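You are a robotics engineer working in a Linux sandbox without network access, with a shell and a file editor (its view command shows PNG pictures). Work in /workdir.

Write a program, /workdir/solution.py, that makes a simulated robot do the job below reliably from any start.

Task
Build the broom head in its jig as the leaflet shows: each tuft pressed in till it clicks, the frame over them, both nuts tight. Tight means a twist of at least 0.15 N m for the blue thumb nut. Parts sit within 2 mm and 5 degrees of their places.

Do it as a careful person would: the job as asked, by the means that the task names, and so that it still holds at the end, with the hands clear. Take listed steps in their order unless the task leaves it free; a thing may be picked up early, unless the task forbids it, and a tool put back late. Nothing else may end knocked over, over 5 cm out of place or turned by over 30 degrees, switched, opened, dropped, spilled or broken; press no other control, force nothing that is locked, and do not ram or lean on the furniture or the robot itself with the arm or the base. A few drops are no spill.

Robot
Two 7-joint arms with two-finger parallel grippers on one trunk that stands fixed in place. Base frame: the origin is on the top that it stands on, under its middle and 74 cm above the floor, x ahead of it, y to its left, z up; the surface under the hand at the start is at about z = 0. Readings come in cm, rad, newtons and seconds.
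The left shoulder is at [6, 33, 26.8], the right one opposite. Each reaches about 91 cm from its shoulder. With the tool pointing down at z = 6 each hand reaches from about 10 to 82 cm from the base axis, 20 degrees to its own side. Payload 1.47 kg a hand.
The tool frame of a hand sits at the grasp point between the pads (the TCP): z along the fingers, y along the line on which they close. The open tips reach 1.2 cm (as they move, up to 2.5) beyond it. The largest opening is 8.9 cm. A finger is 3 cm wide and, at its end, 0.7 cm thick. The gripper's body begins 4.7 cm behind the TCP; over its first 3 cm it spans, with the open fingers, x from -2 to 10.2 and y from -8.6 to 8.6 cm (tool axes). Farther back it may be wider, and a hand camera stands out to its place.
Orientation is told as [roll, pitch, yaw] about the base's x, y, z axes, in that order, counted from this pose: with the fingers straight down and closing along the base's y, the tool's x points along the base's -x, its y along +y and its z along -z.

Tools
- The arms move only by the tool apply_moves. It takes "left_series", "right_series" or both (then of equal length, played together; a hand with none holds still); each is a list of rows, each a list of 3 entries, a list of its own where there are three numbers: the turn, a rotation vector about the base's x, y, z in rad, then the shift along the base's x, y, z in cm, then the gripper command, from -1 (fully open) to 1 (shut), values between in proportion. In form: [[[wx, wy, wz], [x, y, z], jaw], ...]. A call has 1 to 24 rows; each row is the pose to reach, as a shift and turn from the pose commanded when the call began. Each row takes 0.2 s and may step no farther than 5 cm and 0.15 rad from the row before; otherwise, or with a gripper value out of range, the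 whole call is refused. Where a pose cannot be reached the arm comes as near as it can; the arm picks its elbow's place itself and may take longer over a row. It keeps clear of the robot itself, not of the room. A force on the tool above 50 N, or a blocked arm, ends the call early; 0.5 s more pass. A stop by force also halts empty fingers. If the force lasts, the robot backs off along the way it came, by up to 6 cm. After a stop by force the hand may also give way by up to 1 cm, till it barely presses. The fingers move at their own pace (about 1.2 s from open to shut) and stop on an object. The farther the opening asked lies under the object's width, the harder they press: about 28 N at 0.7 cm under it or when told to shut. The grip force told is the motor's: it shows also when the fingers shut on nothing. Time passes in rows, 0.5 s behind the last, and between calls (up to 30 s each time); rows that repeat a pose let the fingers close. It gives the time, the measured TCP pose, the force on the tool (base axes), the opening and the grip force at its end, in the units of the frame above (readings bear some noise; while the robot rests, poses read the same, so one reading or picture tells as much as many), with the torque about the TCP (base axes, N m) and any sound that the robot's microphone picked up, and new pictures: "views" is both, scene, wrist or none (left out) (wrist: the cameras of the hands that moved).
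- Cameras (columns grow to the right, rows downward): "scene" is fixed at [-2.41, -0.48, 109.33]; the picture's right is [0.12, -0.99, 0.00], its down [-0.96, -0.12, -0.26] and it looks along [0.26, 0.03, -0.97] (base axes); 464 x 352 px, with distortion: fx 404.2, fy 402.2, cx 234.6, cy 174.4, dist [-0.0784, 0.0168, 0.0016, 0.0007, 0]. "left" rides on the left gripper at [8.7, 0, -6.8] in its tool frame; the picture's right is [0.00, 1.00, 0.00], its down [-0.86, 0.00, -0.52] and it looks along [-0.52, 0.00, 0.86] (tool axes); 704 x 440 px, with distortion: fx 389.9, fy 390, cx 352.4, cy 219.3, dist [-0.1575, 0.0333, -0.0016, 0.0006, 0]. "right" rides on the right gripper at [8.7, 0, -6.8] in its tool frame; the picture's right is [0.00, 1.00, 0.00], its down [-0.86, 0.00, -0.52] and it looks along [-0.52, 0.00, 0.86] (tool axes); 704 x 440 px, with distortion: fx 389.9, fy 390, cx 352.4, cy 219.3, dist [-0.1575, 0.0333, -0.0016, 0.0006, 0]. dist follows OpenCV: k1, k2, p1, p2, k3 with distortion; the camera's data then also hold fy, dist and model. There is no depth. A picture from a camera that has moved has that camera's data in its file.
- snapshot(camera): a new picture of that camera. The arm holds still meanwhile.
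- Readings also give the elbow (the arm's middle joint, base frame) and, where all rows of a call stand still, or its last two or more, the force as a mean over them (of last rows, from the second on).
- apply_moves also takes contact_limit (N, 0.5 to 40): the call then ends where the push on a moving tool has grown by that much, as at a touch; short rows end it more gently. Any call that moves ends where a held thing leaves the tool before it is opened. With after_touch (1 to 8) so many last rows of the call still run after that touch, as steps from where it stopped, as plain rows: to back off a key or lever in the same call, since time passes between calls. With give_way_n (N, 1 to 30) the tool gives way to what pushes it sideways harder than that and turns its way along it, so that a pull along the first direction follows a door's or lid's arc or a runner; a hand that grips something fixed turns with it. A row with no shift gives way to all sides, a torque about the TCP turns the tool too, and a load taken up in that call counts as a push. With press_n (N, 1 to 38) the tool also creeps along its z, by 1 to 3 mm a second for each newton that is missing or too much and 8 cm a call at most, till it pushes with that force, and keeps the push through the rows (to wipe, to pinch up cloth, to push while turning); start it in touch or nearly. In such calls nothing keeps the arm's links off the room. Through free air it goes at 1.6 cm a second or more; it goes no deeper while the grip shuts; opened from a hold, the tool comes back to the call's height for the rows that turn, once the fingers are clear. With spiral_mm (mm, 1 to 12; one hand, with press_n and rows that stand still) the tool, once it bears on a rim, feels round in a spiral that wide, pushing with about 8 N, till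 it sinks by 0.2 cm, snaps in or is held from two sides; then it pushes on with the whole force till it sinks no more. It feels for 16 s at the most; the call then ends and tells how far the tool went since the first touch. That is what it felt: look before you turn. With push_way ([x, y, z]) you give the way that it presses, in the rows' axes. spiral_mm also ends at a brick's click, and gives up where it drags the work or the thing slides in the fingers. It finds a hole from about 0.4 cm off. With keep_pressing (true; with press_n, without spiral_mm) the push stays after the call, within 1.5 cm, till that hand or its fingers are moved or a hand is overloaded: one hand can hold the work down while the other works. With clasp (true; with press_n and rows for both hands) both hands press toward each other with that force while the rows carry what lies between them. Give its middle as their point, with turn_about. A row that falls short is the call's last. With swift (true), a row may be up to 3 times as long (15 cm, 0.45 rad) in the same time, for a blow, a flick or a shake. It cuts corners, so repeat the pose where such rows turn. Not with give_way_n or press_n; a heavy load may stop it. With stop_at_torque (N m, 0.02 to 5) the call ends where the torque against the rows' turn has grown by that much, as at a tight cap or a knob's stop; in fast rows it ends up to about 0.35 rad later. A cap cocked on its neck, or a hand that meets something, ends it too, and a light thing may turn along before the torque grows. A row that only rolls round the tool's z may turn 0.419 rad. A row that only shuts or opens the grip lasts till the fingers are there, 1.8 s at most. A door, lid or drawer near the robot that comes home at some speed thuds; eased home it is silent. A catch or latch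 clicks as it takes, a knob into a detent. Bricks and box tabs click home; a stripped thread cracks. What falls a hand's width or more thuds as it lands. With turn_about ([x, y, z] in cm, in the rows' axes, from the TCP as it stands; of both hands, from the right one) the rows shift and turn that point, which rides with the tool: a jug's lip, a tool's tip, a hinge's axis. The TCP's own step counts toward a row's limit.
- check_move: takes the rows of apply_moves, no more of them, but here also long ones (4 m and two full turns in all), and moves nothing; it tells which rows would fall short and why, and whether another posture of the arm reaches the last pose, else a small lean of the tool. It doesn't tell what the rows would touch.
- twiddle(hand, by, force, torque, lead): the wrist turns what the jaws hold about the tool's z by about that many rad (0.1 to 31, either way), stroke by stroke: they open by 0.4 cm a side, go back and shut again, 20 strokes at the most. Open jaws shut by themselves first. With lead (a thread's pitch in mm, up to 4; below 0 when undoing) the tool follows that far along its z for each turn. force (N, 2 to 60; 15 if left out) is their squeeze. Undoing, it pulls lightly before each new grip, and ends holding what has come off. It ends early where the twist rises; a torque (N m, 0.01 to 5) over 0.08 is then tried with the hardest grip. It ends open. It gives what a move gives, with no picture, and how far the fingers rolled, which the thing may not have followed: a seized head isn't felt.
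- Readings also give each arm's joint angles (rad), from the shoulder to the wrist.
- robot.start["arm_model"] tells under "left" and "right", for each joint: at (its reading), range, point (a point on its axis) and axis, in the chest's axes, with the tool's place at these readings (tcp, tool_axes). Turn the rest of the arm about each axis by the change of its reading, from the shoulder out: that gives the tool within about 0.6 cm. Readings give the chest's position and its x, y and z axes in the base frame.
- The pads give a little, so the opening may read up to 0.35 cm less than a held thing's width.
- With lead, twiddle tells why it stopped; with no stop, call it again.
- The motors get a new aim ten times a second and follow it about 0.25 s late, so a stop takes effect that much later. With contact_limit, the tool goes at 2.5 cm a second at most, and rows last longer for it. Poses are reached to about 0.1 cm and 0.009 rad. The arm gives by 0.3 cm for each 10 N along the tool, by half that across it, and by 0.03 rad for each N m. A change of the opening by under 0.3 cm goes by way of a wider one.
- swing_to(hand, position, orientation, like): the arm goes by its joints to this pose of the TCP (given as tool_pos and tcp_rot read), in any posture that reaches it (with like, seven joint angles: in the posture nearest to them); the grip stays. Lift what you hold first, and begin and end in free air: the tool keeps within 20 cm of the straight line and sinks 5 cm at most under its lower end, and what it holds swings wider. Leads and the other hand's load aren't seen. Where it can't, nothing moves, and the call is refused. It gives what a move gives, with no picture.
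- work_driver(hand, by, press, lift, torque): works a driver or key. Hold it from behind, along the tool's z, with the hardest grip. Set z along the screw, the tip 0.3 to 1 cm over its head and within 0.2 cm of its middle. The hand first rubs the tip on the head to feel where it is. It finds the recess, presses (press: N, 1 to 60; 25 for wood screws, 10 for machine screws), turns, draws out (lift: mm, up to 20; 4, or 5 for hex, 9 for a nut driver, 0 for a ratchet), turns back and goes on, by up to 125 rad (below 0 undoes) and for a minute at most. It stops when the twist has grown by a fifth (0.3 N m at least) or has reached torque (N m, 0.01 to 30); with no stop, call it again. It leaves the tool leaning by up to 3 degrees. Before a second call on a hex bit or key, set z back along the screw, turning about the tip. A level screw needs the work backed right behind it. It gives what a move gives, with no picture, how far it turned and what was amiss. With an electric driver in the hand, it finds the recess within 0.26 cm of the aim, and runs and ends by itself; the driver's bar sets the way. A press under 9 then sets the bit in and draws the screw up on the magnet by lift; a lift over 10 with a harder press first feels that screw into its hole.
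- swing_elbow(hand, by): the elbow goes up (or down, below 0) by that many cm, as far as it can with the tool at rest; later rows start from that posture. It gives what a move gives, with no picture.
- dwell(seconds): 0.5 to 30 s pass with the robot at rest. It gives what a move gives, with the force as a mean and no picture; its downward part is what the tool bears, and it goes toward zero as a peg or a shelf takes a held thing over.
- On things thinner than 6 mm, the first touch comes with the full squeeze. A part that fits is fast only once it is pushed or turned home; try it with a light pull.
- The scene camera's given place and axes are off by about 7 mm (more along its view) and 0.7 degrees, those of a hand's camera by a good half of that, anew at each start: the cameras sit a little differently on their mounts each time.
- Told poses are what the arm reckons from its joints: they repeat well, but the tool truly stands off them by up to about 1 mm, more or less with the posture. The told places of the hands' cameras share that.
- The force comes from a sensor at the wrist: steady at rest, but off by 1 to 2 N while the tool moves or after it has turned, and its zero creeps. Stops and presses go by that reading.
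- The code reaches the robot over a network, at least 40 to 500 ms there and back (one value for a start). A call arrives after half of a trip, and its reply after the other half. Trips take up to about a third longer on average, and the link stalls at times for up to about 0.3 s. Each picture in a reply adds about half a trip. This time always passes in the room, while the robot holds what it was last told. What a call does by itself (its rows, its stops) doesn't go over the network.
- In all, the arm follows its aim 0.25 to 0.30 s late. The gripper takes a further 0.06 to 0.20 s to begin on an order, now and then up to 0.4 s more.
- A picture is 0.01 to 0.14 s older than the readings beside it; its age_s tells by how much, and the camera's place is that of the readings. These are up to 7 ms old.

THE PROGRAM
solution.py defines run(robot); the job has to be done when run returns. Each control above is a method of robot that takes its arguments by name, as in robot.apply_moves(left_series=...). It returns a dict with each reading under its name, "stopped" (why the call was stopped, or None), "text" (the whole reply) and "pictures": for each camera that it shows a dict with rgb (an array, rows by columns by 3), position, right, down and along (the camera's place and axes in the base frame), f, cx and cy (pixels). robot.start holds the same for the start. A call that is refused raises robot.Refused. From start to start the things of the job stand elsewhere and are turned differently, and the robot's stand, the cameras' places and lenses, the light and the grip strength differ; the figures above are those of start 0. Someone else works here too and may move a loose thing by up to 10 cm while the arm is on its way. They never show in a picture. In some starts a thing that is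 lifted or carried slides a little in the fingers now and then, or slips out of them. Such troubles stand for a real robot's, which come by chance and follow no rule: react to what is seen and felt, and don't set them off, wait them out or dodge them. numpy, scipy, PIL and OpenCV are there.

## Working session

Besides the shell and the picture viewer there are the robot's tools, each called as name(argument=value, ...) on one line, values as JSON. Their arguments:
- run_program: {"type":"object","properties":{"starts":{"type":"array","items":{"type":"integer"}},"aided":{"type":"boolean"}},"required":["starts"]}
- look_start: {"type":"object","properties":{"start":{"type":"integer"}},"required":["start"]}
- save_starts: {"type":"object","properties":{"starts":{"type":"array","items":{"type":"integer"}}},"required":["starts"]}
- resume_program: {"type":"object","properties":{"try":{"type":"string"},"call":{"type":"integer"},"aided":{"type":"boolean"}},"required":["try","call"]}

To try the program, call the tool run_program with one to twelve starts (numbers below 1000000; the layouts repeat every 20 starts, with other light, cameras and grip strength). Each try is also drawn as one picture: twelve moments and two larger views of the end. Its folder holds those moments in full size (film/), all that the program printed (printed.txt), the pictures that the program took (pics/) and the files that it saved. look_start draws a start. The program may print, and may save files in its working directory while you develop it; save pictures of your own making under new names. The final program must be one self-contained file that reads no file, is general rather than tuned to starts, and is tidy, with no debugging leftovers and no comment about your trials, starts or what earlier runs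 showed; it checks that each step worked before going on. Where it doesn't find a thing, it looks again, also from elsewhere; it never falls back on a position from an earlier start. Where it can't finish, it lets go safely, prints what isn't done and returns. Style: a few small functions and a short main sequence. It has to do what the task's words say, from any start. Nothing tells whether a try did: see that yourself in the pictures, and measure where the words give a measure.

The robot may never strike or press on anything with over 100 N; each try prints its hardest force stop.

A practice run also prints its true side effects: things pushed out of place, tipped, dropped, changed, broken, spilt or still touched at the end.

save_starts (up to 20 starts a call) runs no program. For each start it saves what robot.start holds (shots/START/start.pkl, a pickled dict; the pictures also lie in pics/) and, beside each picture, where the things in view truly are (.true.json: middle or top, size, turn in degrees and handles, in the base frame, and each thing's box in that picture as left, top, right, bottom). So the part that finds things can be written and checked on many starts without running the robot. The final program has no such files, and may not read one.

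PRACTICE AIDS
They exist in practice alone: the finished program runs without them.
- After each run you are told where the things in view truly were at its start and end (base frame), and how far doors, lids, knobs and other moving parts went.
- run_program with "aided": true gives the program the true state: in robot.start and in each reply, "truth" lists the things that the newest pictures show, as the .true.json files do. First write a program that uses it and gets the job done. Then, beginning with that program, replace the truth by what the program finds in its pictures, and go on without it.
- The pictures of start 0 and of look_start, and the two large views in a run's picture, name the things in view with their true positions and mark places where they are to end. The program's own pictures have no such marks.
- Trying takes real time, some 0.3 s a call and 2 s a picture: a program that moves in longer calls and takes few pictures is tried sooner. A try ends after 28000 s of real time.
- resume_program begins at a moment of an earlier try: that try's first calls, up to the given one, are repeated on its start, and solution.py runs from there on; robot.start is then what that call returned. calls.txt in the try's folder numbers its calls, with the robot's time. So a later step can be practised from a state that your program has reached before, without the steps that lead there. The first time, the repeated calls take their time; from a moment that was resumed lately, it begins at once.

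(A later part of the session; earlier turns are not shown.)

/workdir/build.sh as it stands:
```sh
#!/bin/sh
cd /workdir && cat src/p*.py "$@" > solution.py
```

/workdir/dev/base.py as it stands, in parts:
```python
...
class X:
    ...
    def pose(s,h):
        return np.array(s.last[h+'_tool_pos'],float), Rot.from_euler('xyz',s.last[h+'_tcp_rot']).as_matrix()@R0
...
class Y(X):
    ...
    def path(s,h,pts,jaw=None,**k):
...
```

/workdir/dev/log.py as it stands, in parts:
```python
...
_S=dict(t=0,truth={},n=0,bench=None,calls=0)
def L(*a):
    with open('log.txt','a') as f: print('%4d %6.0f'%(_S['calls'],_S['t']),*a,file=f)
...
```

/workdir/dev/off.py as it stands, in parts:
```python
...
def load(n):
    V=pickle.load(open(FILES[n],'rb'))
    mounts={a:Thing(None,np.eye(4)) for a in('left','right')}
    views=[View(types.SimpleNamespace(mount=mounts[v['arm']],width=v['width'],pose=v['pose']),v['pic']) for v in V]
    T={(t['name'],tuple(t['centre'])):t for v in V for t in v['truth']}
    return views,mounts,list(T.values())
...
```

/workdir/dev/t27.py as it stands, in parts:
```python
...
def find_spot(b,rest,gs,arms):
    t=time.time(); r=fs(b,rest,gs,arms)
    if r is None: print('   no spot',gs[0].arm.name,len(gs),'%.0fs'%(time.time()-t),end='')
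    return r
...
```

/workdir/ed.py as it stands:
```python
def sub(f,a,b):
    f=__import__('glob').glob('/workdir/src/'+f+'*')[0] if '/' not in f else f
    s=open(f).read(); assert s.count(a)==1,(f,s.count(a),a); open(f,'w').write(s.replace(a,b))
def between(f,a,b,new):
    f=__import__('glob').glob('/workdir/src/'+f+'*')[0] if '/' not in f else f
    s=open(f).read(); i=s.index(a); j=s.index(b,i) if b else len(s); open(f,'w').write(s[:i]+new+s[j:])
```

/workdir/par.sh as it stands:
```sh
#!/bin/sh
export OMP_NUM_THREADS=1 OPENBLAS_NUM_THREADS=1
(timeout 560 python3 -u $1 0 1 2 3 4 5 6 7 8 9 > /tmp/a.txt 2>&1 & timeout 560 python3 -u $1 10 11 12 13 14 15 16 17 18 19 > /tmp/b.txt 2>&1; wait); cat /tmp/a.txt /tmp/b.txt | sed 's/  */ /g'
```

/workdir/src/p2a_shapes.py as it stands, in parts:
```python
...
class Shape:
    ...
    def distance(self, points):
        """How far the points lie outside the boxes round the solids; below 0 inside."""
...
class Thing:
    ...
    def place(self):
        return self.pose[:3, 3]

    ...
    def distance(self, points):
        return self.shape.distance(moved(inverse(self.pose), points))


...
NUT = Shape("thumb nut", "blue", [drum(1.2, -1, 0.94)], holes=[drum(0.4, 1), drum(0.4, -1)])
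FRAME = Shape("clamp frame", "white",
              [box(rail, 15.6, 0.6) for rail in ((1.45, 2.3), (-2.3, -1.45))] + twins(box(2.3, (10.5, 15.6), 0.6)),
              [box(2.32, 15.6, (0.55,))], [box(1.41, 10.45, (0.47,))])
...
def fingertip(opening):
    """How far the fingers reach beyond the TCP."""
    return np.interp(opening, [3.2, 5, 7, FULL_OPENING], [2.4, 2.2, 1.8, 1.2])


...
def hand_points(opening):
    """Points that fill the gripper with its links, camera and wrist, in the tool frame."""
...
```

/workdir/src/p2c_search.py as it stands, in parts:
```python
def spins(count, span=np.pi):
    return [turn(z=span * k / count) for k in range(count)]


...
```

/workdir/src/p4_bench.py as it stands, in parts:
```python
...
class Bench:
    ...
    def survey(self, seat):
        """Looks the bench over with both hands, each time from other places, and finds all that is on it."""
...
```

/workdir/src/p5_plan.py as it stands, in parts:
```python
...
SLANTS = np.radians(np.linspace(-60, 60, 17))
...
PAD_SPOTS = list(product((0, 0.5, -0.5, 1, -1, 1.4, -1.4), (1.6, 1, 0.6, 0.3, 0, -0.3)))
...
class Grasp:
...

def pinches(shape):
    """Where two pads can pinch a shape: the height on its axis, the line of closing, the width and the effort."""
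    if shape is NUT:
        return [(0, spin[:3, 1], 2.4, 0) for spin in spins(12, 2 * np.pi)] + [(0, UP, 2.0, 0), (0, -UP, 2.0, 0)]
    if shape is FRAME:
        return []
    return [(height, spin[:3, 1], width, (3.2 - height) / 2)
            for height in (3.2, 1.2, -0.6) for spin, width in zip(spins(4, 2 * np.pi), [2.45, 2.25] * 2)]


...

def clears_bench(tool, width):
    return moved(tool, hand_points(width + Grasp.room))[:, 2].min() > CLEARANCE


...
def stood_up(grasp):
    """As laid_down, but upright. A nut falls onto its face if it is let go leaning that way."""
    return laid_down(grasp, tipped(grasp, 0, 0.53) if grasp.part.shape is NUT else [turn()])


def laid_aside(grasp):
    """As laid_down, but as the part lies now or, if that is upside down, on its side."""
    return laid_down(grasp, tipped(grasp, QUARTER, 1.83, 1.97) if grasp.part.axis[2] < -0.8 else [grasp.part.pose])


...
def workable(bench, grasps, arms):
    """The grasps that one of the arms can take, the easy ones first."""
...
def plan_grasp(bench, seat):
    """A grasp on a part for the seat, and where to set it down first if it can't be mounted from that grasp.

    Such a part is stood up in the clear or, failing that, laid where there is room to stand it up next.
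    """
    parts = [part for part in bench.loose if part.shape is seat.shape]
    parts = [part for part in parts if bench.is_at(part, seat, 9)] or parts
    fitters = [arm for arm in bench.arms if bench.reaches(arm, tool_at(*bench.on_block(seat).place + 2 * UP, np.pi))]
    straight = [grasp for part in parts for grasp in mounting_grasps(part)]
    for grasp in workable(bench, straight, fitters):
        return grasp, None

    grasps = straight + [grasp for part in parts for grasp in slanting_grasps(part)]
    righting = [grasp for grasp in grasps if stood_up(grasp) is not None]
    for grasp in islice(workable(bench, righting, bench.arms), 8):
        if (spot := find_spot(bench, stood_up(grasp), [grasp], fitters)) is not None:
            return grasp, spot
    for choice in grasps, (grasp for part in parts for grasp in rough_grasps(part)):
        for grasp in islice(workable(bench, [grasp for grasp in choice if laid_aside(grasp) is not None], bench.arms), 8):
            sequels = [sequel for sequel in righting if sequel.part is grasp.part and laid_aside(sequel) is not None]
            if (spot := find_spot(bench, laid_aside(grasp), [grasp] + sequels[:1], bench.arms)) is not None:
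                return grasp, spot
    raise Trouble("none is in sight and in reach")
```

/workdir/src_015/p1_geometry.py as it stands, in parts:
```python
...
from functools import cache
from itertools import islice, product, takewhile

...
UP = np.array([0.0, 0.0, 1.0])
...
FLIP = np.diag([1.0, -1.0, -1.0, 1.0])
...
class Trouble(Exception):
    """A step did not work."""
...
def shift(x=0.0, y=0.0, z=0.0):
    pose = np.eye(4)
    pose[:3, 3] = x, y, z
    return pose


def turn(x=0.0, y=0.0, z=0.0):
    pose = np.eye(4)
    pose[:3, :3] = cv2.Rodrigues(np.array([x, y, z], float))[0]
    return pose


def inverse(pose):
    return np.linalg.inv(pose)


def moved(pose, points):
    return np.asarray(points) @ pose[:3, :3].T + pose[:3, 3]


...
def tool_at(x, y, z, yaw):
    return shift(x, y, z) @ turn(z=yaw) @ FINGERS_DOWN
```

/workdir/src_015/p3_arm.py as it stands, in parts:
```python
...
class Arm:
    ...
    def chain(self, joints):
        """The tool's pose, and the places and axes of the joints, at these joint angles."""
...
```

```bash
cd /workdir; cat dev/t25.py dev/t26.py dev/t27.py; cat dev/t9.py
```

```text
__name__='x'
exec(open('/workdir/dev/t9.py').read())
import collections
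def scene(seed):
    r=np.random.default_rng(seed); n=seed%20
    class R: start=pickle.load(open(f'/workdir/shots/{n}/start.pkl','rb'))
    b=Bench(R); N={k:v for k,v in globals().items() if isinstance(v,Shape) and k.isupper()}
    L,rs,m=pickle.load(open(f'/tmp/bench{n}.pkl','rb')); b.room,b.fixtures,b.loose,(b.block,)=[[Thing(N.get(k,NUT),p) for k,p in l] for l in L]
    b.place_room(); nut=seed//20%3==0; m=r.integers(9,11) if nut else r.integers(0,8); steps=leaflet_steps()
    for s,_ in steps[:m+1]:
        b.loose.remove([p for p in b.loose if p.shape is s.shape][0])
        if s.shape not in(NUT,FRAME): s.pose=s.pose@turn(z=QUARTER)
    b.mounted=[s for s,_ in steps[:m]]; seat=steps[m][0]
    pts=np.vstack([lattice(s.min(0),s.max(0),.5) for s in seat.shape.solids]) if not nut else seat.shape.corners
    while True:
        att=turn(z=r.uniform(0,6.3))@(turn(y=QUARTER*(r.random()<.3)) if nut else turn(y=QUARTER))
        p=Thing(seat.shape,shift(r.uniform(14,58),b.block.place[1]+r.uniform(-45,45),0)@att); p.pose=shift(z=-p.bottom)@p.pose
        for z in (0,.9,1.6,1.9):
            q=Thing(p.shape,shift(z=z+.01)@p.pose)
            if all(t.distance(moved(q.pose,pts)).min()>0 for t in b.things()):
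                if z==0 or min(t.distance(q.place*[1,1,0]+[0,0,z]) for t in b.things())<.3: b.loose=[x for x in b.loose if x.shape is not q.shape]+[q]; return b,seat,q
                break
if sys.argv[1:]:
  k=int(sys.argv[1]); C=collections.Counter()
  for seed in (list(map(int,sys.argv[2:])) or range(240))[k::2]:
    b,seat,q=scene(seed); t0=time.time()
    try: g,sp=plan_grasp(b,seat); res='direct' if sp is None else 'up' if sp[2,2]>.8 else 'aside'
    except Trouble: res='FAIL'
    if res=='FAIL' or sys.argv[2:]: print(seed,res,q.shape.colour,(q.place-b.block.place).round(1),q.axis.round(1),'x%.0f'%q.place[0],[t.shape.name for t in b.things() if t is not q and t.distance(q.corners).min()<2.5 and t.shape is not BENCH_TOP],'%.0fs'%(time.time()-t0),'' if res=='FAIL' else 'w%.1f e%.1f'%(g.width,g.effort),flush=True)
    C[q.shape is NUT,res]+=1
  print(C)
import sys
A=sys.argv[1:]; sys.argv[1:]=[]
exec(open('/workdir/dev/t25.py').read())
def s60():
    b,seat,q=scene(20); d=pickle.load(open(sorted(glob.glob('/workdir/runs/015_start60/state*'))[-1],'rb'))
    b.room,b.fixtures,b.loose,b.mounted,(b.block,)=[[Thing(globals()[k],p) for k,p in l] for l in d['lists']]
    V=[lv('015_start60',i) for i in range(119,135)]; V=[v for v in V if v.shows(np.array([38.9,24.4,2]),b.things())]
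    R=[Thing(BLACK_TUFT,shift(38.9,24.4,2)@turn(z=a)@turn(y=1.54)@turn(z=r)) for r in np.arange(8)*.39 for a in (0,.2)]
    q=max(R,key=lambda r:refine({r:ANY_WAY},V)); print(q.pose); b.loose.append(q); return b,leaflet_steps()[7][0],q
base=pinches
SETS={'collar':lambda s:[(-3.15,sp[:3,1],w,3) for sp,w in zip(spins(4,2*np.pi),[3.76,2.36]*2)],
 'roll':lambda s:[(h,(sp@turn(z=a))[:3,1],3.1,3) for h in (3.2,1.2,-.6) for sp in spins(4,2*np.pi) for a in (.35,-.35)],
 'yaw':lambda s:[(h,(sp@turn(x=a))[:3,1],4.1,3) for h in (3.2,1.2,-.6) for sp in spins(4,2*np.pi) for a in (.45,-.45)],
 'yaw2':lambda s:[(h,(sp@turn(x=a))[:3,1],6.5,3) for h in (3.2,0,-3) for sp in spins(4,2*np.pi) for a in (.78,-.78)],
 'end':lambda s:[(4,sp[:3,1],2.45,3) for sp in spins(4,2*np.pi)]+[(-4,sp[:3,1],1.6,3) for sp in spins(4,2*np.pi)]}
for seed in A:
    b,seat,q=s60() if seed=='60' else scene(int(seed)); out=[]
    for k,f in SETS.items():
        pinches=f; G=sorted(slanting_grasps(q),key=lambda g:g.effort)
        g=next(workable(b,G,b.arms),None)
        out.append(k+':'+('-' if g is None else 'e%.0f/%.0f'%(g.effort,np.degrees(np.arccos(-(q.pose@g.hold)[2,2])))))
    print(seed,*out,flush=True)
import sys
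A=sys.argv[1:]; sys.argv[1:]=[]
exec(open('/workdir/dev/t26.py').read().split('base=pinches')[0].replace('A=sys.argv[1:]; ','').replace('print(q.pose); ',''))
fs=find_spot
def find_spot(b,rest,gs,arms):
    t=time.time(); r=fs(b,rest,gs,arms)
    if r is None: print('   no spot',gs[0].arm.name,len(gs),'%.0fs'%(time.time()-t),end='')
    return r
for seed in A:
    b,seat,q=s60() if seed=='60' else scene(int(seed)); t0=time.time()
    try: g,sp=plan_grasp(b,seat); t=q.pose@g.hold; print(seed,'e%.1f w%.1f'%(g.effort,g.width),'z',t[:3,2],'y in part',g.hold[:3,1],'at',moved(g.hold,[0,0,fingertip(g.width)]),end=' ')
    except Trouble: print(seed,'FAIL',end=' ')
    print('%.0fs'%(time.time()-t0),flush=True)
exec(open('/workdir/dev/off.py').read())
import os
def bench_for(n,fresh=False):
    class R: start=pickle.load(open(f'/workdir/shots/{n}/start.pkl','rb'))
    b=Bench(R); views,mounts,T=load(n)
    for a in b.arms: a.mount=mounts[a.name]
    b.bring=lambda *a:None
    b.arms[0].look=lambda: views[0]
    b.look_round=lambda arm,l:[v for v in views if v.mount is arm.mount]
    f=f'/tmp/bench{n}.pkl'; N={k:v for k,v in globals().items() if isinstance(v,Shape) and k.isupper()}; I={v:k for k,v in N.items()}
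    if fresh or not os.path.exists(f):
        b.survey(Thing(YELLOW_TUFT,shift(0,-1.3,11.2)@turn(z=QUARTER))); pickle.dump(([[(I[t.shape],t.pose) for t in L] for L in(b.room,b.fixtures,b.loose,[b.block])],[a.rest for a in b.arms],[a.mount.pose for a in b.arms]),open(f,'wb'))
    else:
        L,r,m=pickle.load(open(f,'rb')); b.room,b.fixtures,b.loose,(b.block,)=[[Thing(N.get(k,NUT),p) for k,p in l] for l in L]
        for a,x,y in zip(b.arms,r,m): a.rest=x; a.mount.pose=y
    return b,T
if __name__=='__main__':
  for n in map(int,sys.argv[1:]):
    t0=time.time(); b,T=bench_for(n); print('==',n,len(b.loose),b.block.place[:2].round(),'%.0fs'%(time.time()-t0),end=' '); M=[]
    for seat,_ in leaflet_steps():
        sh=seat.shape
        for _ in range(3):
            t0=time.time()
            try: g,g_spot=plan_grasp(b,seat)
            except Trouble as e: M.append(('  FAIL',sh.name,[(p.place,p.pose[:3,2]) for p in b.loose if p.shape is sh])); break
            tool=g.part.pose@g.hold
            if g_spot is None: print('%s%.1f'%(g.arm.name[0],g.effort),end=' '); b.loose.remove(g.part); break
            M.append(('  ',sh.colour,g.arm.name[0],np.round(g.part.place),'tilt %.0f>%.0f tool %.0f>%.0f cam %.1f e %.1f'%(*np.degrees(np.arccos(np.clip([g.part.pose[2,2],g_spot[2,2],-tool[2,2],-(g_spot@g.hold)[2,2]],-1,1))),tool[2,0],g.effort),np.round(g_spot[:3,3]),'%.0fs'%(time.time()-t0)))
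            g.part.pose=g_spot
            if sh is NUT and g_spot[2,2]>.8: g.part.pose=shift(*g_spot[:2,3],g.part.bottom+1)
            come_to_rest(g.part)
        if sh not in(NUT,FRAME): seat.pose=seat.pose@turn(z=QUARTER)
        b.mounted.append(seat)
    print('rss',__import__('resource').getrusage(0).ru_maxrss//1024)
    for m in M: print(*m)
```

```bash
cd /workdir; python3 - <<'E'
from ed import *
between('p5','def pinches(shape):','def clears_bench','''def square_pinches(shape):
    """Where two pads can pinch a shape: the height on its axis, the line of closing, the width and the effort."""
    if shape is NUT:
        return [(0, spin[:3, 1], 2.4, 0) for spin in spins(12, 2 * np.pi)] + [(0, UP, 2.0, 0), (0, -UP, 2.0, 0)]
    if shape is FRAME:
        return []
    return [(height, spin[:3, 1], width, (3.2 - height) / 2)
            for height in (3.2, 1.2, -0.6) for spin, width in zip(spins(4, 2 * np.pi), [2.45, 2.25] * 2)]


def awkward_pinches(shape):
    """Pinches on the very ends of a tuft, or askew to its faces. They will do to draw it out of a tight corner."""
    if shape in (NUT, FRAME):
        return []
    ways = [(4, turn(), 2.45), (-4, turn(), 1.6)]
    for height, sign in product((3.2, 1.2, -0.6), (1, -1)):
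        ways += [(height, turn(z=0.35 * sign), 3.1), (height, turn(x=0.45 * sign), 4.1)]
    return [(height, (spin @ skew)[:3, 1], width, width) for height, skew, width in ways for spin in spins(4, 2 * np.pi)]


def slanting_grasps(parts, pinches):
    """The pinches with the hand at any slant, by the middle or by an edge of the pads."""
    for part in parts:
        for height, normal, width, effort in pinches(part.shape):
            point, across = moved(part.pose, height * UP), part.pose[:3, :3] @ normal
            if abs(across[2]) > 0.75:
                continue
            level = tool_at(*point, np.arctan2(-across[0], across[1])) @ turn(x=-np.arcsin(across[2]))
            for slant, (aside, inset) in product(SLANTS, PAD_SPOTS):
                tool = level @ turn(y=slant) @ shift(aside, 0, inset - fingertip(width))
                risk = 2 * slant ** 2 + 6 * abs(across[2]) + 4 / 9 ** inset + 4 / 9 ** (1.6 - abs(aside))
                if clears_bench(tool, width) and part.distance(moved(tool, hand_points(width + Grasp.room))).min() > -0.1:
                    yield Grasp(part, inverse(part.pose) @ tool, width, effort + risk)


''')
between('p5','    grasps = straight + [grasp for part in parts for grasp in slanting_grasps(part)]',None,'''    square = [*straight, *slanting_grasps(parts, square_pinches)]
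    righting = [grasp for grasp in square if stood_up(grasp) is not None]
    for grasp in islice(workable(bench, righting, bench.arms), 8):
        if (spot := find_spot(bench, stood_up(grasp), [grasp], fitters)) is not None:
            return grasp, spot
    for grasps, foresight in (square, 1), (chain(square, slanting_grasps(parts, awkward_pinches)), 0):
        for grasp in islice(workable(bench, [grasp for grasp in grasps if laid_aside(grasp) is not None], bench.arms), 8):
            sequels = [sequel for sequel in righting if sequel.part is grasp.part and laid_aside(sequel) is not None]
            if (spot := find_spot(bench, laid_aside(grasp), [grasp] + sequels[:foresight], bench.arms)) is not None:
                return grasp, spot
    raise Trouble("none is in sight and in reach")
''')
sub('p1','from itertools import islice','from itertools import chain, islice')
E
./build.sh; cat dev/off.py | head -40; export OMP_NUM_THREADS=1 OPENBLAS_NUM_THREADS=1; (timeout 560 python3 -u dev/t27.py 60 36 38 56 66 172 > /tmp/a.txt 2>&1 & timeout 560 python3 -u dev/t27.py 83 93 120 84 109 > /tmp/b.txt 2>&1; wait); cat /tmp/a.txt /tmp/b.txt | cut -c1-400
```

```text
import glob,pickle,sys,time,types
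exec(''.join(open(f).read() for f in sorted(glob.glob('/workdir/src/p*.py'))))
np.set_printoptions(suppress=True,precision=2,linewidth=200)
FILES={int(f.split('start')[1].split('/')[0])%20:f for f in sorted(glob.glob('/workdir/runs/01[12]_*/views.pkl'))}
def load(n):
    V=pickle.load(open(FILES[n],'rb'))
    mounts={a:Thing(None,np.eye(4)) for a in('left','right')}
    views=[View(types.SimpleNamespace(mount=mounts[v['arm']],width=v['width'],pose=v['pose']),v['pic']) for v in V]
    T={(t['name'],tuple(t['centre'])):t for v in V for t in v['truth']}
    return views,mounts,list(T.values())
def tp(t): return shift(*t['centre'])@turn(z=np.radians(t['yaw']))
def draw(view,things,scale=2,crop=None,reach=3,hidden=None):
    im=cv2.resize(view.picture['rgb'][:,:,::-1],None,fx=scale,fy=scale,interpolation=cv2.INTER_CUBIC)
    P=[]
    for t in things:
        p,o,m=view.edges(t,reach,view.fingers if hidden is None else hidden)
        uv=(view.project(moved(t.pose,p))+.5)*scale-.5
        for q,mm in zip(uv,m): cv2.circle(im,tuple(np.round(q*8).astype(int)),8,(0,255,0) if abs(mm)<1 else (255,255,0) if np.isfinite(mm) else (255,0,255),-1,cv2.LINE_AA,3)
    if crop:
        c=(view.project(things[0].place)+.5)*scale
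        im=cv2.getRectSubPix(im,(crop,crop),tuple(map(float,np.round(c)+.5)))
    return im[::-1,::-1]
def mont(name,ims,cols):
    ims=list(ims)
    while len(ims)%cols: ims.append(ims[0]*0)
    cv2.imwrite('/workdir/v/'+name+'.png',np.vstack([np.hstack(ims[i:i+cols]) for i in range(0,len(ims),cols)]))
def calib(views,mounts,T):
    B=[t for t in T if 'block' in t['name']][0]['centre']
    block=Thing(BLOCK,shift(B[0]+.3,B[1]-.3,0)); frame=Thing(FRAME,shift(B[0]-9.5+.3,B[1]+.3,3.4))
    q=refine({block:ON_THE_LEVEL,frame:ON_THE_LEVEL,**{m:MOUNT_PLAY for m in mounts.values()}},views,reaches=(14,10,6,4,3,2))
    return block,frame,q,B
def lv(run,i):
    d=pickle.load(open(f'/workdir/runs/{run}/v{i:03d}.pkl' if not isinstance(i,str) else i,'rb'))
    pic={**d['pic'],'rgb':cv2.imdecode(d['pic']['rgb'],1)}
    v=View(types.SimpleNamespace(mount=Thing(None,d['mount']),width=d['width'],pose=d['pose']),pic); v.d=d; G=globals()
    v.tool=d['pose']; v.truth=d['truth'] or []
    if d['block'] is not None:
        v.block=Thing(BLOCK,d['block']); v.head=[Thing(G[k],d['block']@p) for k,p in d['mounted']]
    v.part=None; v.holds=False
    if d['grasp']:
60 e13.4 w1.6 z [ 0.02 -0.08 -1.  ] y in part [-1.  0. -0.] at [-0.    0.02 -5.  ] 89s
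36 FAIL 116s
38 FAIL 121s
56 FAIL 74s
66 FAIL 46s
172 e12.5 w4.1 z [-0.5   0.03 -0.87] y in part [0.   0.9  0.43] at [ 0.02 -0.51  4.25] 34s
83 e12.5 w4.1 z [ 0.38 -0.07 -0.92] y in part [ 0.   -0.9   0.43] at [ 0.09 -0.25  2.68] 70s
93 e18.6 w4.1 z [ 0.78 -0.13 -0.61] y in part [0.   0.9  0.43] at [-0.4   0.13  2.93] 108s
120 FAIL 57s
84 e7.2 w1.6 z [-0.  0. -1.] y in part [0. 1. 0.] at [ 0.6  0.  -4.5] 38s
109 e13.9 w3.1 z [-0.01  0.34 -0.94] y in part [0.34 0.94 0.  ] at [ 0.   0.  -0.6] 48s
```

```bash
cd /workdir; mkdir -p /tmp/old; cp /tmp/bench*.pkl /tmp/old/; rm /tmp/bench*.pkl; sed -i 's/timeout 560/timeout 1500/g' par.sh; time ./par.sh dev/t9.py | cut -c1-150
```

```text
Still running in the background as job /tmp/bash_jobs.1000/84e821e58977 (pid 6683).
```

```bash
cat /tmp/bash_jobs.1000/84e821e58977/stdout; cd /workdir; cat > dev/t28.py <<'E'
import pickle,numpy as np
np.set_printoptions(suppress=True,precision=1,linewidth=200)
for n in range(20):
    A=pickle.load(open(f'/tmp/bench{n}.pkl','rb'))[0]; b=A[3][0][1]
    print(n,*[(k[:3],(p[:2,3]-b[:2,3]),round(float(np.degrees(np.arctan2(p[1,0],p[0,0]))))) for k,p in A[1] if k!='BOARD'])
E
python3 dev/t28.py | sed 's/array//g; s/  */ /g'
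```

```text
== 0 11 [39. 5.] 65s r1.5 r1.6 r1.1 r1.1 l1.3 l1.4 l1.6 l1.5 l5.0 r3.2 r2.7 rss 251
 yellow r [ 23. -22. 4.] tilt 0>0 tool 23>23 cam 0.4 e 2.0 [ 47. -39. 4.] 13s
 yellow r [ 19. -29. 4.] tilt 0>0 tool 30>30 cam -0.5 e 2.4 [ 47. -39. 4.] 7s
 blue l [43. 23. 1.] tilt 76>30 tool 15>31 cam -0.3 e 7.3 [18. -7. 1.] 5s
== 1 11 [39. 5.] 21s r1.1 r1.6 r1.6 r1.1 l1.3 l1.5 r1.5 l1.5 l4.9 l2.3 l3.4 rss 331
 yellow r [ 29. -39. 4.] tilt 0>0 tool 23>23 cam -0.4 e 1.6 [ 47. -39. 4.] 8s
 black l [22. 25. 4.] tilt 0>0 tool 23>23 cam -0.4 e 2.1 [ 18. -10. 4.] 13s
 black l [22. 41. 4.] tilt 0>0 tool 23>23 cam -0.4 e 2.1 [53. 40. 4.] 8s
== 2 11 [39. -5.] 26s r1.2 r1.6 r1.1 r1.1 l1.0 l1.5 l1.6 r1.5 r5.0 r2.9 r2.7 rss 335
 yellow r [ 28. -42. 5.] tilt 0>0 tool 23>23 cam -0.4 e 1.7 [ 44. -49. 4.] 14s
 yellow r [ 23. -32. 4.] tilt 0>0 tool 23>23 cam -0.4 e 2.2 [ 44. -49. 4.] 8s
 black l [23. 17. 4.] tilt 0>0 tool 15>15 cam -0.3 e 1.8 [18. -8. 4.] 7s
 blue l [21. 25. 1.] tilt 0>0 tool 23>23 cam 0.4 e 5.8 [18. -8. 1.] 13s
== 3 11 [40. -5.] 27s r1.4 r1.1 r1.1 r1.1 l1.1 l2.5 l3.1 l1.1 r5.1 r2.7 r4.3 rss 343
 yellow r [ 51. -27. 4.] tilt 0>0 tool 15>15 cam 0.3 e 1.7 [ 44. -49. 4.] 15s
 yellow r [51. -9. 4.] tilt 0>0 tool 8>8 cam -0.1 e 2.4 [ 44. -49. 4.] 10s
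 yellow r [ 53. -33. 1.] tilt 92>92 tool 0>0 cam -0.0 e 4.4 [ 44. -49. 1.] 6s
 yellow r [ 44. -49. 1.] tilt 92>0 tool 30>62 cam 0.5 e 5.5 [ 44. -49. 4.] 3s
 black l [22. 31. 4.] tilt 0>0 tool 23>23 cam -0.4 e 2.2 [47. 36. 4.] 8s
== 4 11 [34. 10.] 22s r0.9 r1.4 l1.6 r1.3 l1.3 l1.4 l2.0 l1.3 l5.4 r2.5 l2.6 rss 343
 yellow l [12. 7. 4.] tilt 0>0 tool 22>22 cam -0.4 e 1.9 [45. 16. 4.] 12s
 yellow r [ 9. -19. 4.] tilt 0>0 tool 52>52 cam 0.8 e 3.8 [ 48. -19. 4.] 16s
 black l [23. 35. 5.] tilt 0>0 tool 23>23 cam -0.4 e 2.1 [48. 48. 4.] 7s
 blue l [15. 24. 1.] tilt 0>0 tool 30>30 cam -0.5 e 8.2 [48. 48. 1.] 9s
== 5 11 [39. -5.] 26s r1.4 r1.7 r1.7 r1.0 l1.4 l1.7 r2.1 r1.4 r5.0 r4.3 r2.3 rss 351
 yellow r [ 22. -45. 1.] tilt 91>0 tool 60>31 cam 0.9 e 8.2 [ 44. -49. 4.] 3s
 black l [15. 17. 4.] tilt 0>0 tool 23>23 cam 0.4 e 2.2 [18. -8. 4.] 7s
 blue l [28. 31. 2.] tilt 0>0 tool 8>8 cam -0.1 e 5.5 [18. -2. 1.] 6s
== 6 11 [34. 10.] 21s r1.1 r1.3 r1.7 r1.1 l1.0 l1.4 l1.3 l1.3 l5.4 r2.2 l2.6 rss 352
 yellow r [ 18. -21. 4.] tilt 0>0 tool 23>23 cam 0.4 e 2.1 [ 47. -34. 4.] 7s
 black l [24. 49. 5.] tilt 0>0 tool 15>15 cam -0.3 e 1.8 [47. 45. 4.] 13s
 black l [18. 34. 4.] tilt 0>0 tool 38>38 cam -0.6 e 2.9 [47. 45. 4.] 8s
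 blue r [ 29. -34. 1.] tilt 0>0 tool 8>8 cam 0.1 e 4.8 [ 47. -34. 1.] 7s
 blue l [35. 31. 1.] tilt 27>30 tool 23>19 cam -0.4 e 5.8 [47. 45. 1.] 6s
== 7 11 [40. 15.] 24s r1.2 l1.3 r1.3 r1.4 l1.4 l1.6 l1.7 l1.6 l5.4 l6.2 l2.8 rss 352
 black l [21. 34. 4.] tilt 0>0 tool 30>30 cam 0.5 e 2.3 [53. 44. 4.] 8s
 blue l [22. 51. 1.] tilt 0>0 tool 8>8 cam -0.1 e 4.7 [53. 44. 1.] 4s
== 8 11 [39. 5.] 44s r1.3 r1.6 r1.1 l1.6 l1.5 l1.6 l2.1 r1.5 l4.9 l2.9 r11.0 rss 352
 yellow r [ 22. -30. 4.] tilt 0>0 tool 22>22 cam -0.4 e 2.3 [ 47. -39. 4.] 15s
 yellow l [48. 10. 4.] tilt 0>0 tool 8>8 cam 0.1 e 2.5 [52. 29. 4.] 10s
 black l [22. 27. 4.] tilt 0>0 tool 22>22 cam -0.4 e 2.2 [18. -7. 4.] 8s
== 9 11 [34. -0.] 24s r1.0 r1.2 r1.1 r1.2 l1.6 l1.4 l1.1 l1.2 r4.9 l2.7 r2.9 rss 353
 yellow r [ 22. -36. 5.] tilt 0>0 tool 23>23 cam -0.4 e 2.4 [ 48. -44. 4.] 10s
 yellow r [ 17. -30. 4.] tilt 0>0 tool 30>30 cam -0.5 e 2.6 [ 48. -38. 4.] 6s
 yellow r [ 50. -27. 2.] tilt 96>96 tool 1>1 cam -0.0 e 4.1 [ 48. -26. 2.] 5s
 yellow r [ 48. -26. 2.] tilt 96>0 tool 38>59 cam -0.6 e 5.8 [ 48. -26. 4.] 3s
 black l [19. 21. 4.] tilt 0>0 tool 22>22 cam -0.4 e 2.5 [48. 32. 4.] 11s
 black l [17. 28. 4.] tilt 0>0 tool 30>30 cam -0.5 e 2.5 [48. 32. 4.] 6s
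== 10 11 [40. -5.] 25s r1.4 r1.5 r1.5 r2.0 l1.5 l1.9 l3.3 r1.4 r5.0 l4.5 r2.3 rss 254
 black l [24. 38. 4.] tilt 0>0 tool 23>22 cam -0.4 e 2.1 [18. -8. 4.] 8s
 blue r [ 25. -33. 1.] tilt 0>0 tool 15>15 cam -0.3 e 5.6 [ 44. -49. 1.] 5s
== 11 11 [40. 15.] 34s r1.3 r1.4 r1.6 l2.7 l1.2 l1.5 l1.3 l1.4 l5.4 l4.3 r2.3 rss 335
 black l [22. 58. 1.] tilt 91>0 tool 30>61 cam -0.5 e 6.0 [21. 59. 4.] 2s
 blue l [22. 38. 1.] tilt 0>0 tool 22>22 cam 0.4 e 6.0 [18. -3. 1.] 8s
== 12 11 [39. 5.] 21s r1.3 r1.3 l1.5 r1.2 l1.0 l1.7 l2.0 r1.5 l5.0 l2.7 l3.0 rss 335
 yellow r [ 29. -33. 5.] tilt 0>0 tool 15>15 cam -0.3 e 1.8 [18. 8. 4.] 13s
 yellow l [49. 6. 4.] tilt 0>0 tool 8>8 cam 0.1 e 2.9 [18. -4. 4.] 9s
 black l [27. 42. 5.] tilt 0>0 tool 15>15 cam -0.3 e 1.8 [18. -7. 4.] 7s
 blue r [ 24. -22. 1.] tilt 0>0 tool 15>15 cam 0.3 e 5.5 [18. 8. 1.] 8s
 blue l [42. 24. 1.] tilt 86>30 tool 7>63 cam 0.1 e 17.6 [53. 34. 1.] 5s
== 13 11 [ 34. -10.] 52s r1.5 r2.5 r1.0 r1.0 l1.1 l1.5 r1.3 l1.2 r5.5 r4.3 l2.7 rss 335
 yellow r [ 25. -35. 5.] tilt 0>0 tool 23>23 cam -0.4 e 2.1 [ 42. -54. 4.] 13s
 yellow r [ 17. -43. 4.] tilt 0>0 tool 22>22 cam -0.4 e 2.2 [ 42. -54. 4.] 7s
 black r [47. 17. 1.] tilt 90>90 tool 8>8 cam -0.1 e 6.4 [ 50. -39. 1.] 15s
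 black r [ 50. -39. 1.] tilt 90>0 tool 30>60 cam -0.5 e 6.0 [ 50. -39. 4.] 5s
 black l [33. 34. 3.] tilt 73>73 tool 26>26 cam -0.1 e 6.1 [47. 22. 3.] 12s
 black l [47. 22. 3.] tilt 73>0 tool 29>56 cam -0.2 e 4.8 [47. 19. 4.] 5s
 blue l [41. 10. 1.] tilt 86>86 tool 15>15 cam 0.3 e 5.9 [47. 19. 1.] 9s
 blue l [47. 19. 1.] tilt 86>30 tool 0>56 cam 0.0 e 3.6 [47. 19. 1.] 4s
== 14 11 [34. 15.] 31s r1.3 l1.4 r1.3 r1.4 l1.3 l1.4 l1.5 l1.2 r5.5 l2.7 r2.1 rss 335
 yellow r [ 21. -11. 4.] tilt 0>0 tool 15>15 cam -0.3 e 1.7 [ 50. -29. 4.] 24s
 yellow l [11. 15. 4.] tilt 0>0 tool 30>30 cam 0.5 e 2.2 [48. 53. 4.] 21s
 yellow r [ 12. -14. 4.] tilt 0>0 tool 30>30 cam -0.5 e 2.3 [ 50. -29. 4.] 13s
 yellow r [11. -4. 4.] tilt 0>0 tool 38>38 cam -0.6 e 2.6 [ 50. -29. 4.] 7s
 black l [17. 37. 4.] tilt 0>0 tool 38>38 cam -0.6 e 2.9 [48. 53. 4.] 10s
 black l [30. 33. 2.] tilt 78>78 tool 15>15 cam -0.3 e 9.6 [48. 53. 3.] 29s
 black l [48. 53. 3.] tilt 78>0 tool 15>63 cam 0.3 e 3.5 [39. 59. 4.] 5s
== 15 11 [39. -5.] 22s r1.2 r1.4 r1.6 r1.1 l1.2 l1.5 l1.5 r1.6 r5.0 r2.3 r2.3 rss 335
 yellow r [ 28. -27. 5.] tilt 0>0 tool 15>15 cam 0.3 e 1.9 [ 44. -49. 4.] 8s
 black l [19. 13. 4.] tilt 0>0 tool 22>22 cam 0.4 e 1.8 [18. -8. 4.] 7s
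 blue r [24. 19. 1.] tilt 0>0 tool 8>8 cam 0.1 e 5.9 [18. -2. 1.] 9s
 blue r [ 22. -30. 1.] tilt 0>0 tool 23>23 cam 0.4 e 6.0 [ 44. -49. 1.] 10s
== 16 11 [39. 5.] 21s r1.4 r1.6 r1.7 l1.5 l1.0 l1.5 r1.4 r1.5 l5.0 r2.2 r2.7 rss 339
 yellow r [ 22. -22. 4.] tilt 0>0 tool 23>23 cam -0.4 e 1.9 [18. 8. 4.] 7s
 black l [22. 40. 4.] tilt 0>0 tool 22>22 cam -0.4 e 2.1 [18. -7. 4.] 12s
 black l [21. 23. 4.] tilt 0>0 tool 23>22 cam -0.4 e 2.3 [18. -7. 4.] 8s
 blue l [22. 29. 1.] tilt 0>0 tool 23>23 cam 0.4 e 6.2 [18. -7. 1.] 10s
== 17 11 [39. 15.] 26s r1.3 r1.5 r2.1 l1.5 l1.5 l1.9 l2.0 l1.2 l5.4 l2.6 r2.2 rss 346
 yellow r [ 22. -12. 4.] tilt 0>0 tool 23>23 cam -0.4 e 1.5 [18. 6. 4.] 9s
 black l [23. 34. 1.] tilt 94>0 tool 53>42 cam 0.8 e 10.7 [21. -5. 4.] 5s
== 18 11 [39. -5.] 21s r1.0 r1.7 r2.0 l1.5 l1.5 l1.7 l1.6 r1.4 r4.9 l3.2 r2.3 rss 346
 yellow r [ 15. -24. 4.] tilt 0>0 tool 30>30 cam -0.5 e 3.1 [18. 7. 4.] 5s
 black l [22. 19. 4.] tilt 0>0 tool 22>22 cam 0.4 e 1.8 [18. -8. 4.] 5s
 blue r [ 22. -32. 1.] tilt 0>0 tool 23>23 cam -0.4 e 6.1 [ 44. -49. 1.] 5s
== 19 11 [35. 0.] 18s r1.3 r1.4 r2.5 r1.2 l1.3 l1.2 l2.7 l1.1 l4.9 r5.4 l5.8 rss 346
 yellow r [ 18. -27. 4.] tilt 0>0 tool 38>38 cam 0.6 e 2.8 [ 48. -44. 4.] 8s
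 black l [17. 25. 4.] tilt 0>0 tool 30>30 cam -0.5 e 2.7 [48. 38. 4.] 6s
0 ('LEA', ([13.2, 7.6]), 0) ('HOL', ([ -1.9, -30.5]), 0) ('HOL', ([-0.6, 29.3]), -1)
1 ('LEA', ([13.7, 6.3]), -6) ('HOL', ([-1.9, 30.5]), 0) ('HOL', ([ -1.9, -30.5]), 0)
2 ('LEA', ([12.5, -6.1]), 2) ('HOL', ([ -2. , -30.5]), 0) ('HOL', ([-2. , 30.5]), 0)
3 ('LEA', ([15., 0.]), 0) ('HOL', ([-1.7, 28.5]), 0) ('HOL', ([ -1.9, -30.5]), 0)
4 ('LEA', ([15. , 7.7]), 1) ('HOL', ([ -2. , -30.5]), 0) ('HOL', ([-1.9, 30.6]), 0)
5 ('LEA', ([15.6, -0.5]), 0) ('HOL', ([-1.7, 31.9]), -2) ('HOL', ([ -1.8, -27.5]), 2)
6 ('LEA', ([14. , 5.1]), -1) ('HOL', ([-2. , 30.5]), 0) ('HOL', ([ -1.9, -30.5]), 0)
7 ('LEA', ([15.7, -0.4]), -1) ('HOL', ([ -2. , -30.5]), 0) ('HOL', ([-1.9, 30.5]), 0)
8 ('LEA', ([13.4, -6.7]), 0) ('HOL', ([ -1.8, -30.5]), 1) ('HOL', ([-2. , 30.4]), 0)
9 ('LEA', ([14.1, 3. ]), -1) ('HOL', ([ -2. , -30.5]), 0) ('HOL', ([-1.9, 30.5]), 0)
10 ('LEA', ([15.1, -5.4]), 4) ('HOL', ([ -0.1, -31. ]), 2) ('HOL', ([-2. , 30.5]), 0)
11 ('LEA', ([15.1, 1. ]), -1) ('HOL', ([ -1.9, -30.5]), 0) ('HOL', ([-2. , 30.4]), 0)
12 ('LEA', ([14.5, 0.5]), 4) ('HOL', ([-2. , 30.5]), 0) ('HOL', ([ -0.5, -30.9]), -3)
13 ('LEA', ([14.8, -0.5]), 3) ('HOL', ([ -0.6, -29.5]), -1) ('HOL', ([-2.1, 31.7]), -5)
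14 ('LEA', ([14.4, 7.7]), 3) ('HOL', ([ 0.5, -29.2]), 1) ('HOL', ([-2. , 30.5]), 0)
15 ('LEA', ([14.9, -2.6]), -3) ('HOL', ([-2. , 30.4]), 0) ('HOL', ([ -1.9, -30.5]), 0)
16 ('LEA', ([12. , -3.1]), 1) ('HOL', ([ -1.9, -30.5]), 0) ('HOL', ([-2. , 30.4]), 0)
17 ('LEA', ([15. , -3.6]), 2) ('HOL', ([ -1.9, -30.5]), 0) ('HOL', ([-0.8, 29.1]), -7)
18 ('LEA', ([15.1, -6.2]), -2) ('HOL', ([ -1.9, -30.5]), 0) ('HOL', ([-1.9, 30.5]), 0)
19 ('LEA', ([15.4, 3.4]), -1) ('HOL', ([-2. , 30.5]), 0) ('HOL', ([ -1.9, -30.5]), 0)
```

```bash
cd /workdir; python3 - <<'E'
import pickle
K={n:pickle.load(open(f'shots/{n}/start.pkl','rb'))['left_tool_pos'] for n in (0,12,13,2)}
print(K)
import os
print(sorted(map(int,os.listdir('shots'))))
for n in (20,22,32,33):
    if os.path.exists(f'shots/{n}'): print(n,pickle.load(open(f'shots/{n}/start.pkl','rb'))['left_tool_pos'])
E
ls runs | tail -14; ls runs/015_start60 | grep -v '^v[0-9]' | grep -v '^state' ; grep -h -m14 -E "SURVEY|thumb nut" runs/015_start60/log.txt runs/015_start72/log.txt runs/015_start73/log.txt runs/015_start62/log.txt | awk '{print}' | grep -E "^ +[0-9]{2} " | cut -c1-150 | head -20
```

```text
{0: [41.07, 21.41, 31.15], 12: [36.58, 13.83, 37.16], 13: [38.4, 7.72, 35.8], 2: [31.6, 5.16, 39.66]}
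[0, 1, 2, 3, 4, 5, 6, 7, 8, 9, 10, 11, 12, 13, 14, 15, 16, 17, 18, 19]
014_start54
014_start57
015_start60
015_start62
015_start63
015_start64
015_start66
015_start68
015_start69
015_start70
015_start71
015_start72
015_start73
015_start78
calls.txt
film
film.png
log.txt
pics
printed.txt
solution.py
  78    102 SURVEY v1-17 block [39.44  4.96] err [-0.06 -0.04 -6.7 ] tilt 0/0 dyaw 0 loose 11 mounted 0
  78    102        * thumb nut [ 50.65 -17.73   1.  ] err [-0.05 -0.03  0.  ] tilt 0/0 dyaw -18
  78    102        * thumb nut [43.52 22.88  1.2 ] err [-0.08 -0.02 -0.  ] tilt 90/87 dyaw -0
  78     78 SURVEY v1-17 block [39.46  5.04] err [-0.04  0.04 -6.7 ] tilt 0/0 dyaw 0 loose 11 mounted 0
  78     78        * thumb nut [ 23.6  -21.48   1.  ] err [-0.    0.02 -0.  ] tilt 0/0 dyaw -22
  78     78        * thumb nut [42.47 24.24  1.15] err [-0.03  0.04 -0.05] tilt 90/90 dyaw 1
  74     90 SURVEY v1-16 block [34.47 -9.94] err [-0.03  0.06 -6.7 ] tilt 0/0 dyaw 0 loose 11 mounted 0
  74     90        * thumb nut [ 35.05 -36.92   1.9 ] err [-0.05 -0.02  0.  ] tilt 0/0 dyaw -15
  74     90        * thumb nut [41.37 10.11  1.17] err [-0.13  0.11 -0.03] tilt 90/87 dyaw -0
  78     97 SURVEY v1-17 block [39.47 -4.98] err [-0.03  0.02 -6.7 ] tilt 0/0 dyaw 0 loose 11 mounted 0
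  78     97        * thumb nut [21.54 25.12  1.  ] err [ 0.04  0.02 -0.  ] tilt 0/0 dyaw -1
  78     97        * thumb nut [ 47.83 -38.94   1.9 ] err [0.03 0.06 0.  ] tilt 0/0 dyaw 41
```

```bash
cd /workdir; cat > dev/force.py <<'E'

# ---- dev: wrong belief about a nut's top face
_mount=mount
def mount(b,seat,f):
    if b.block is None:
        b.survey(seat)
        for p in b.loose:
            if p.shape is NUT and any(np.linalg.norm(np.r_[p.place[:2],b.block.place[1]]-k)<1.2 for k in([43.5,22.9,5],[42.5,24.2,5],[41.4,10.1,-10],[21.5,25.1,-5])):
                p.pose=p.pose@FLIP; _S['forced']=1; L('FORCED',p.place)
    if _S.get('forced') and seat.shape not in(FRAME,NUT): return True
    return _mount(b,seat,f)
E
./build.sh dev/log.py dev/force.py; rm -rf src_016; cp -r src src_016; python3 -c "import solution"
```

```text
(no output)
```

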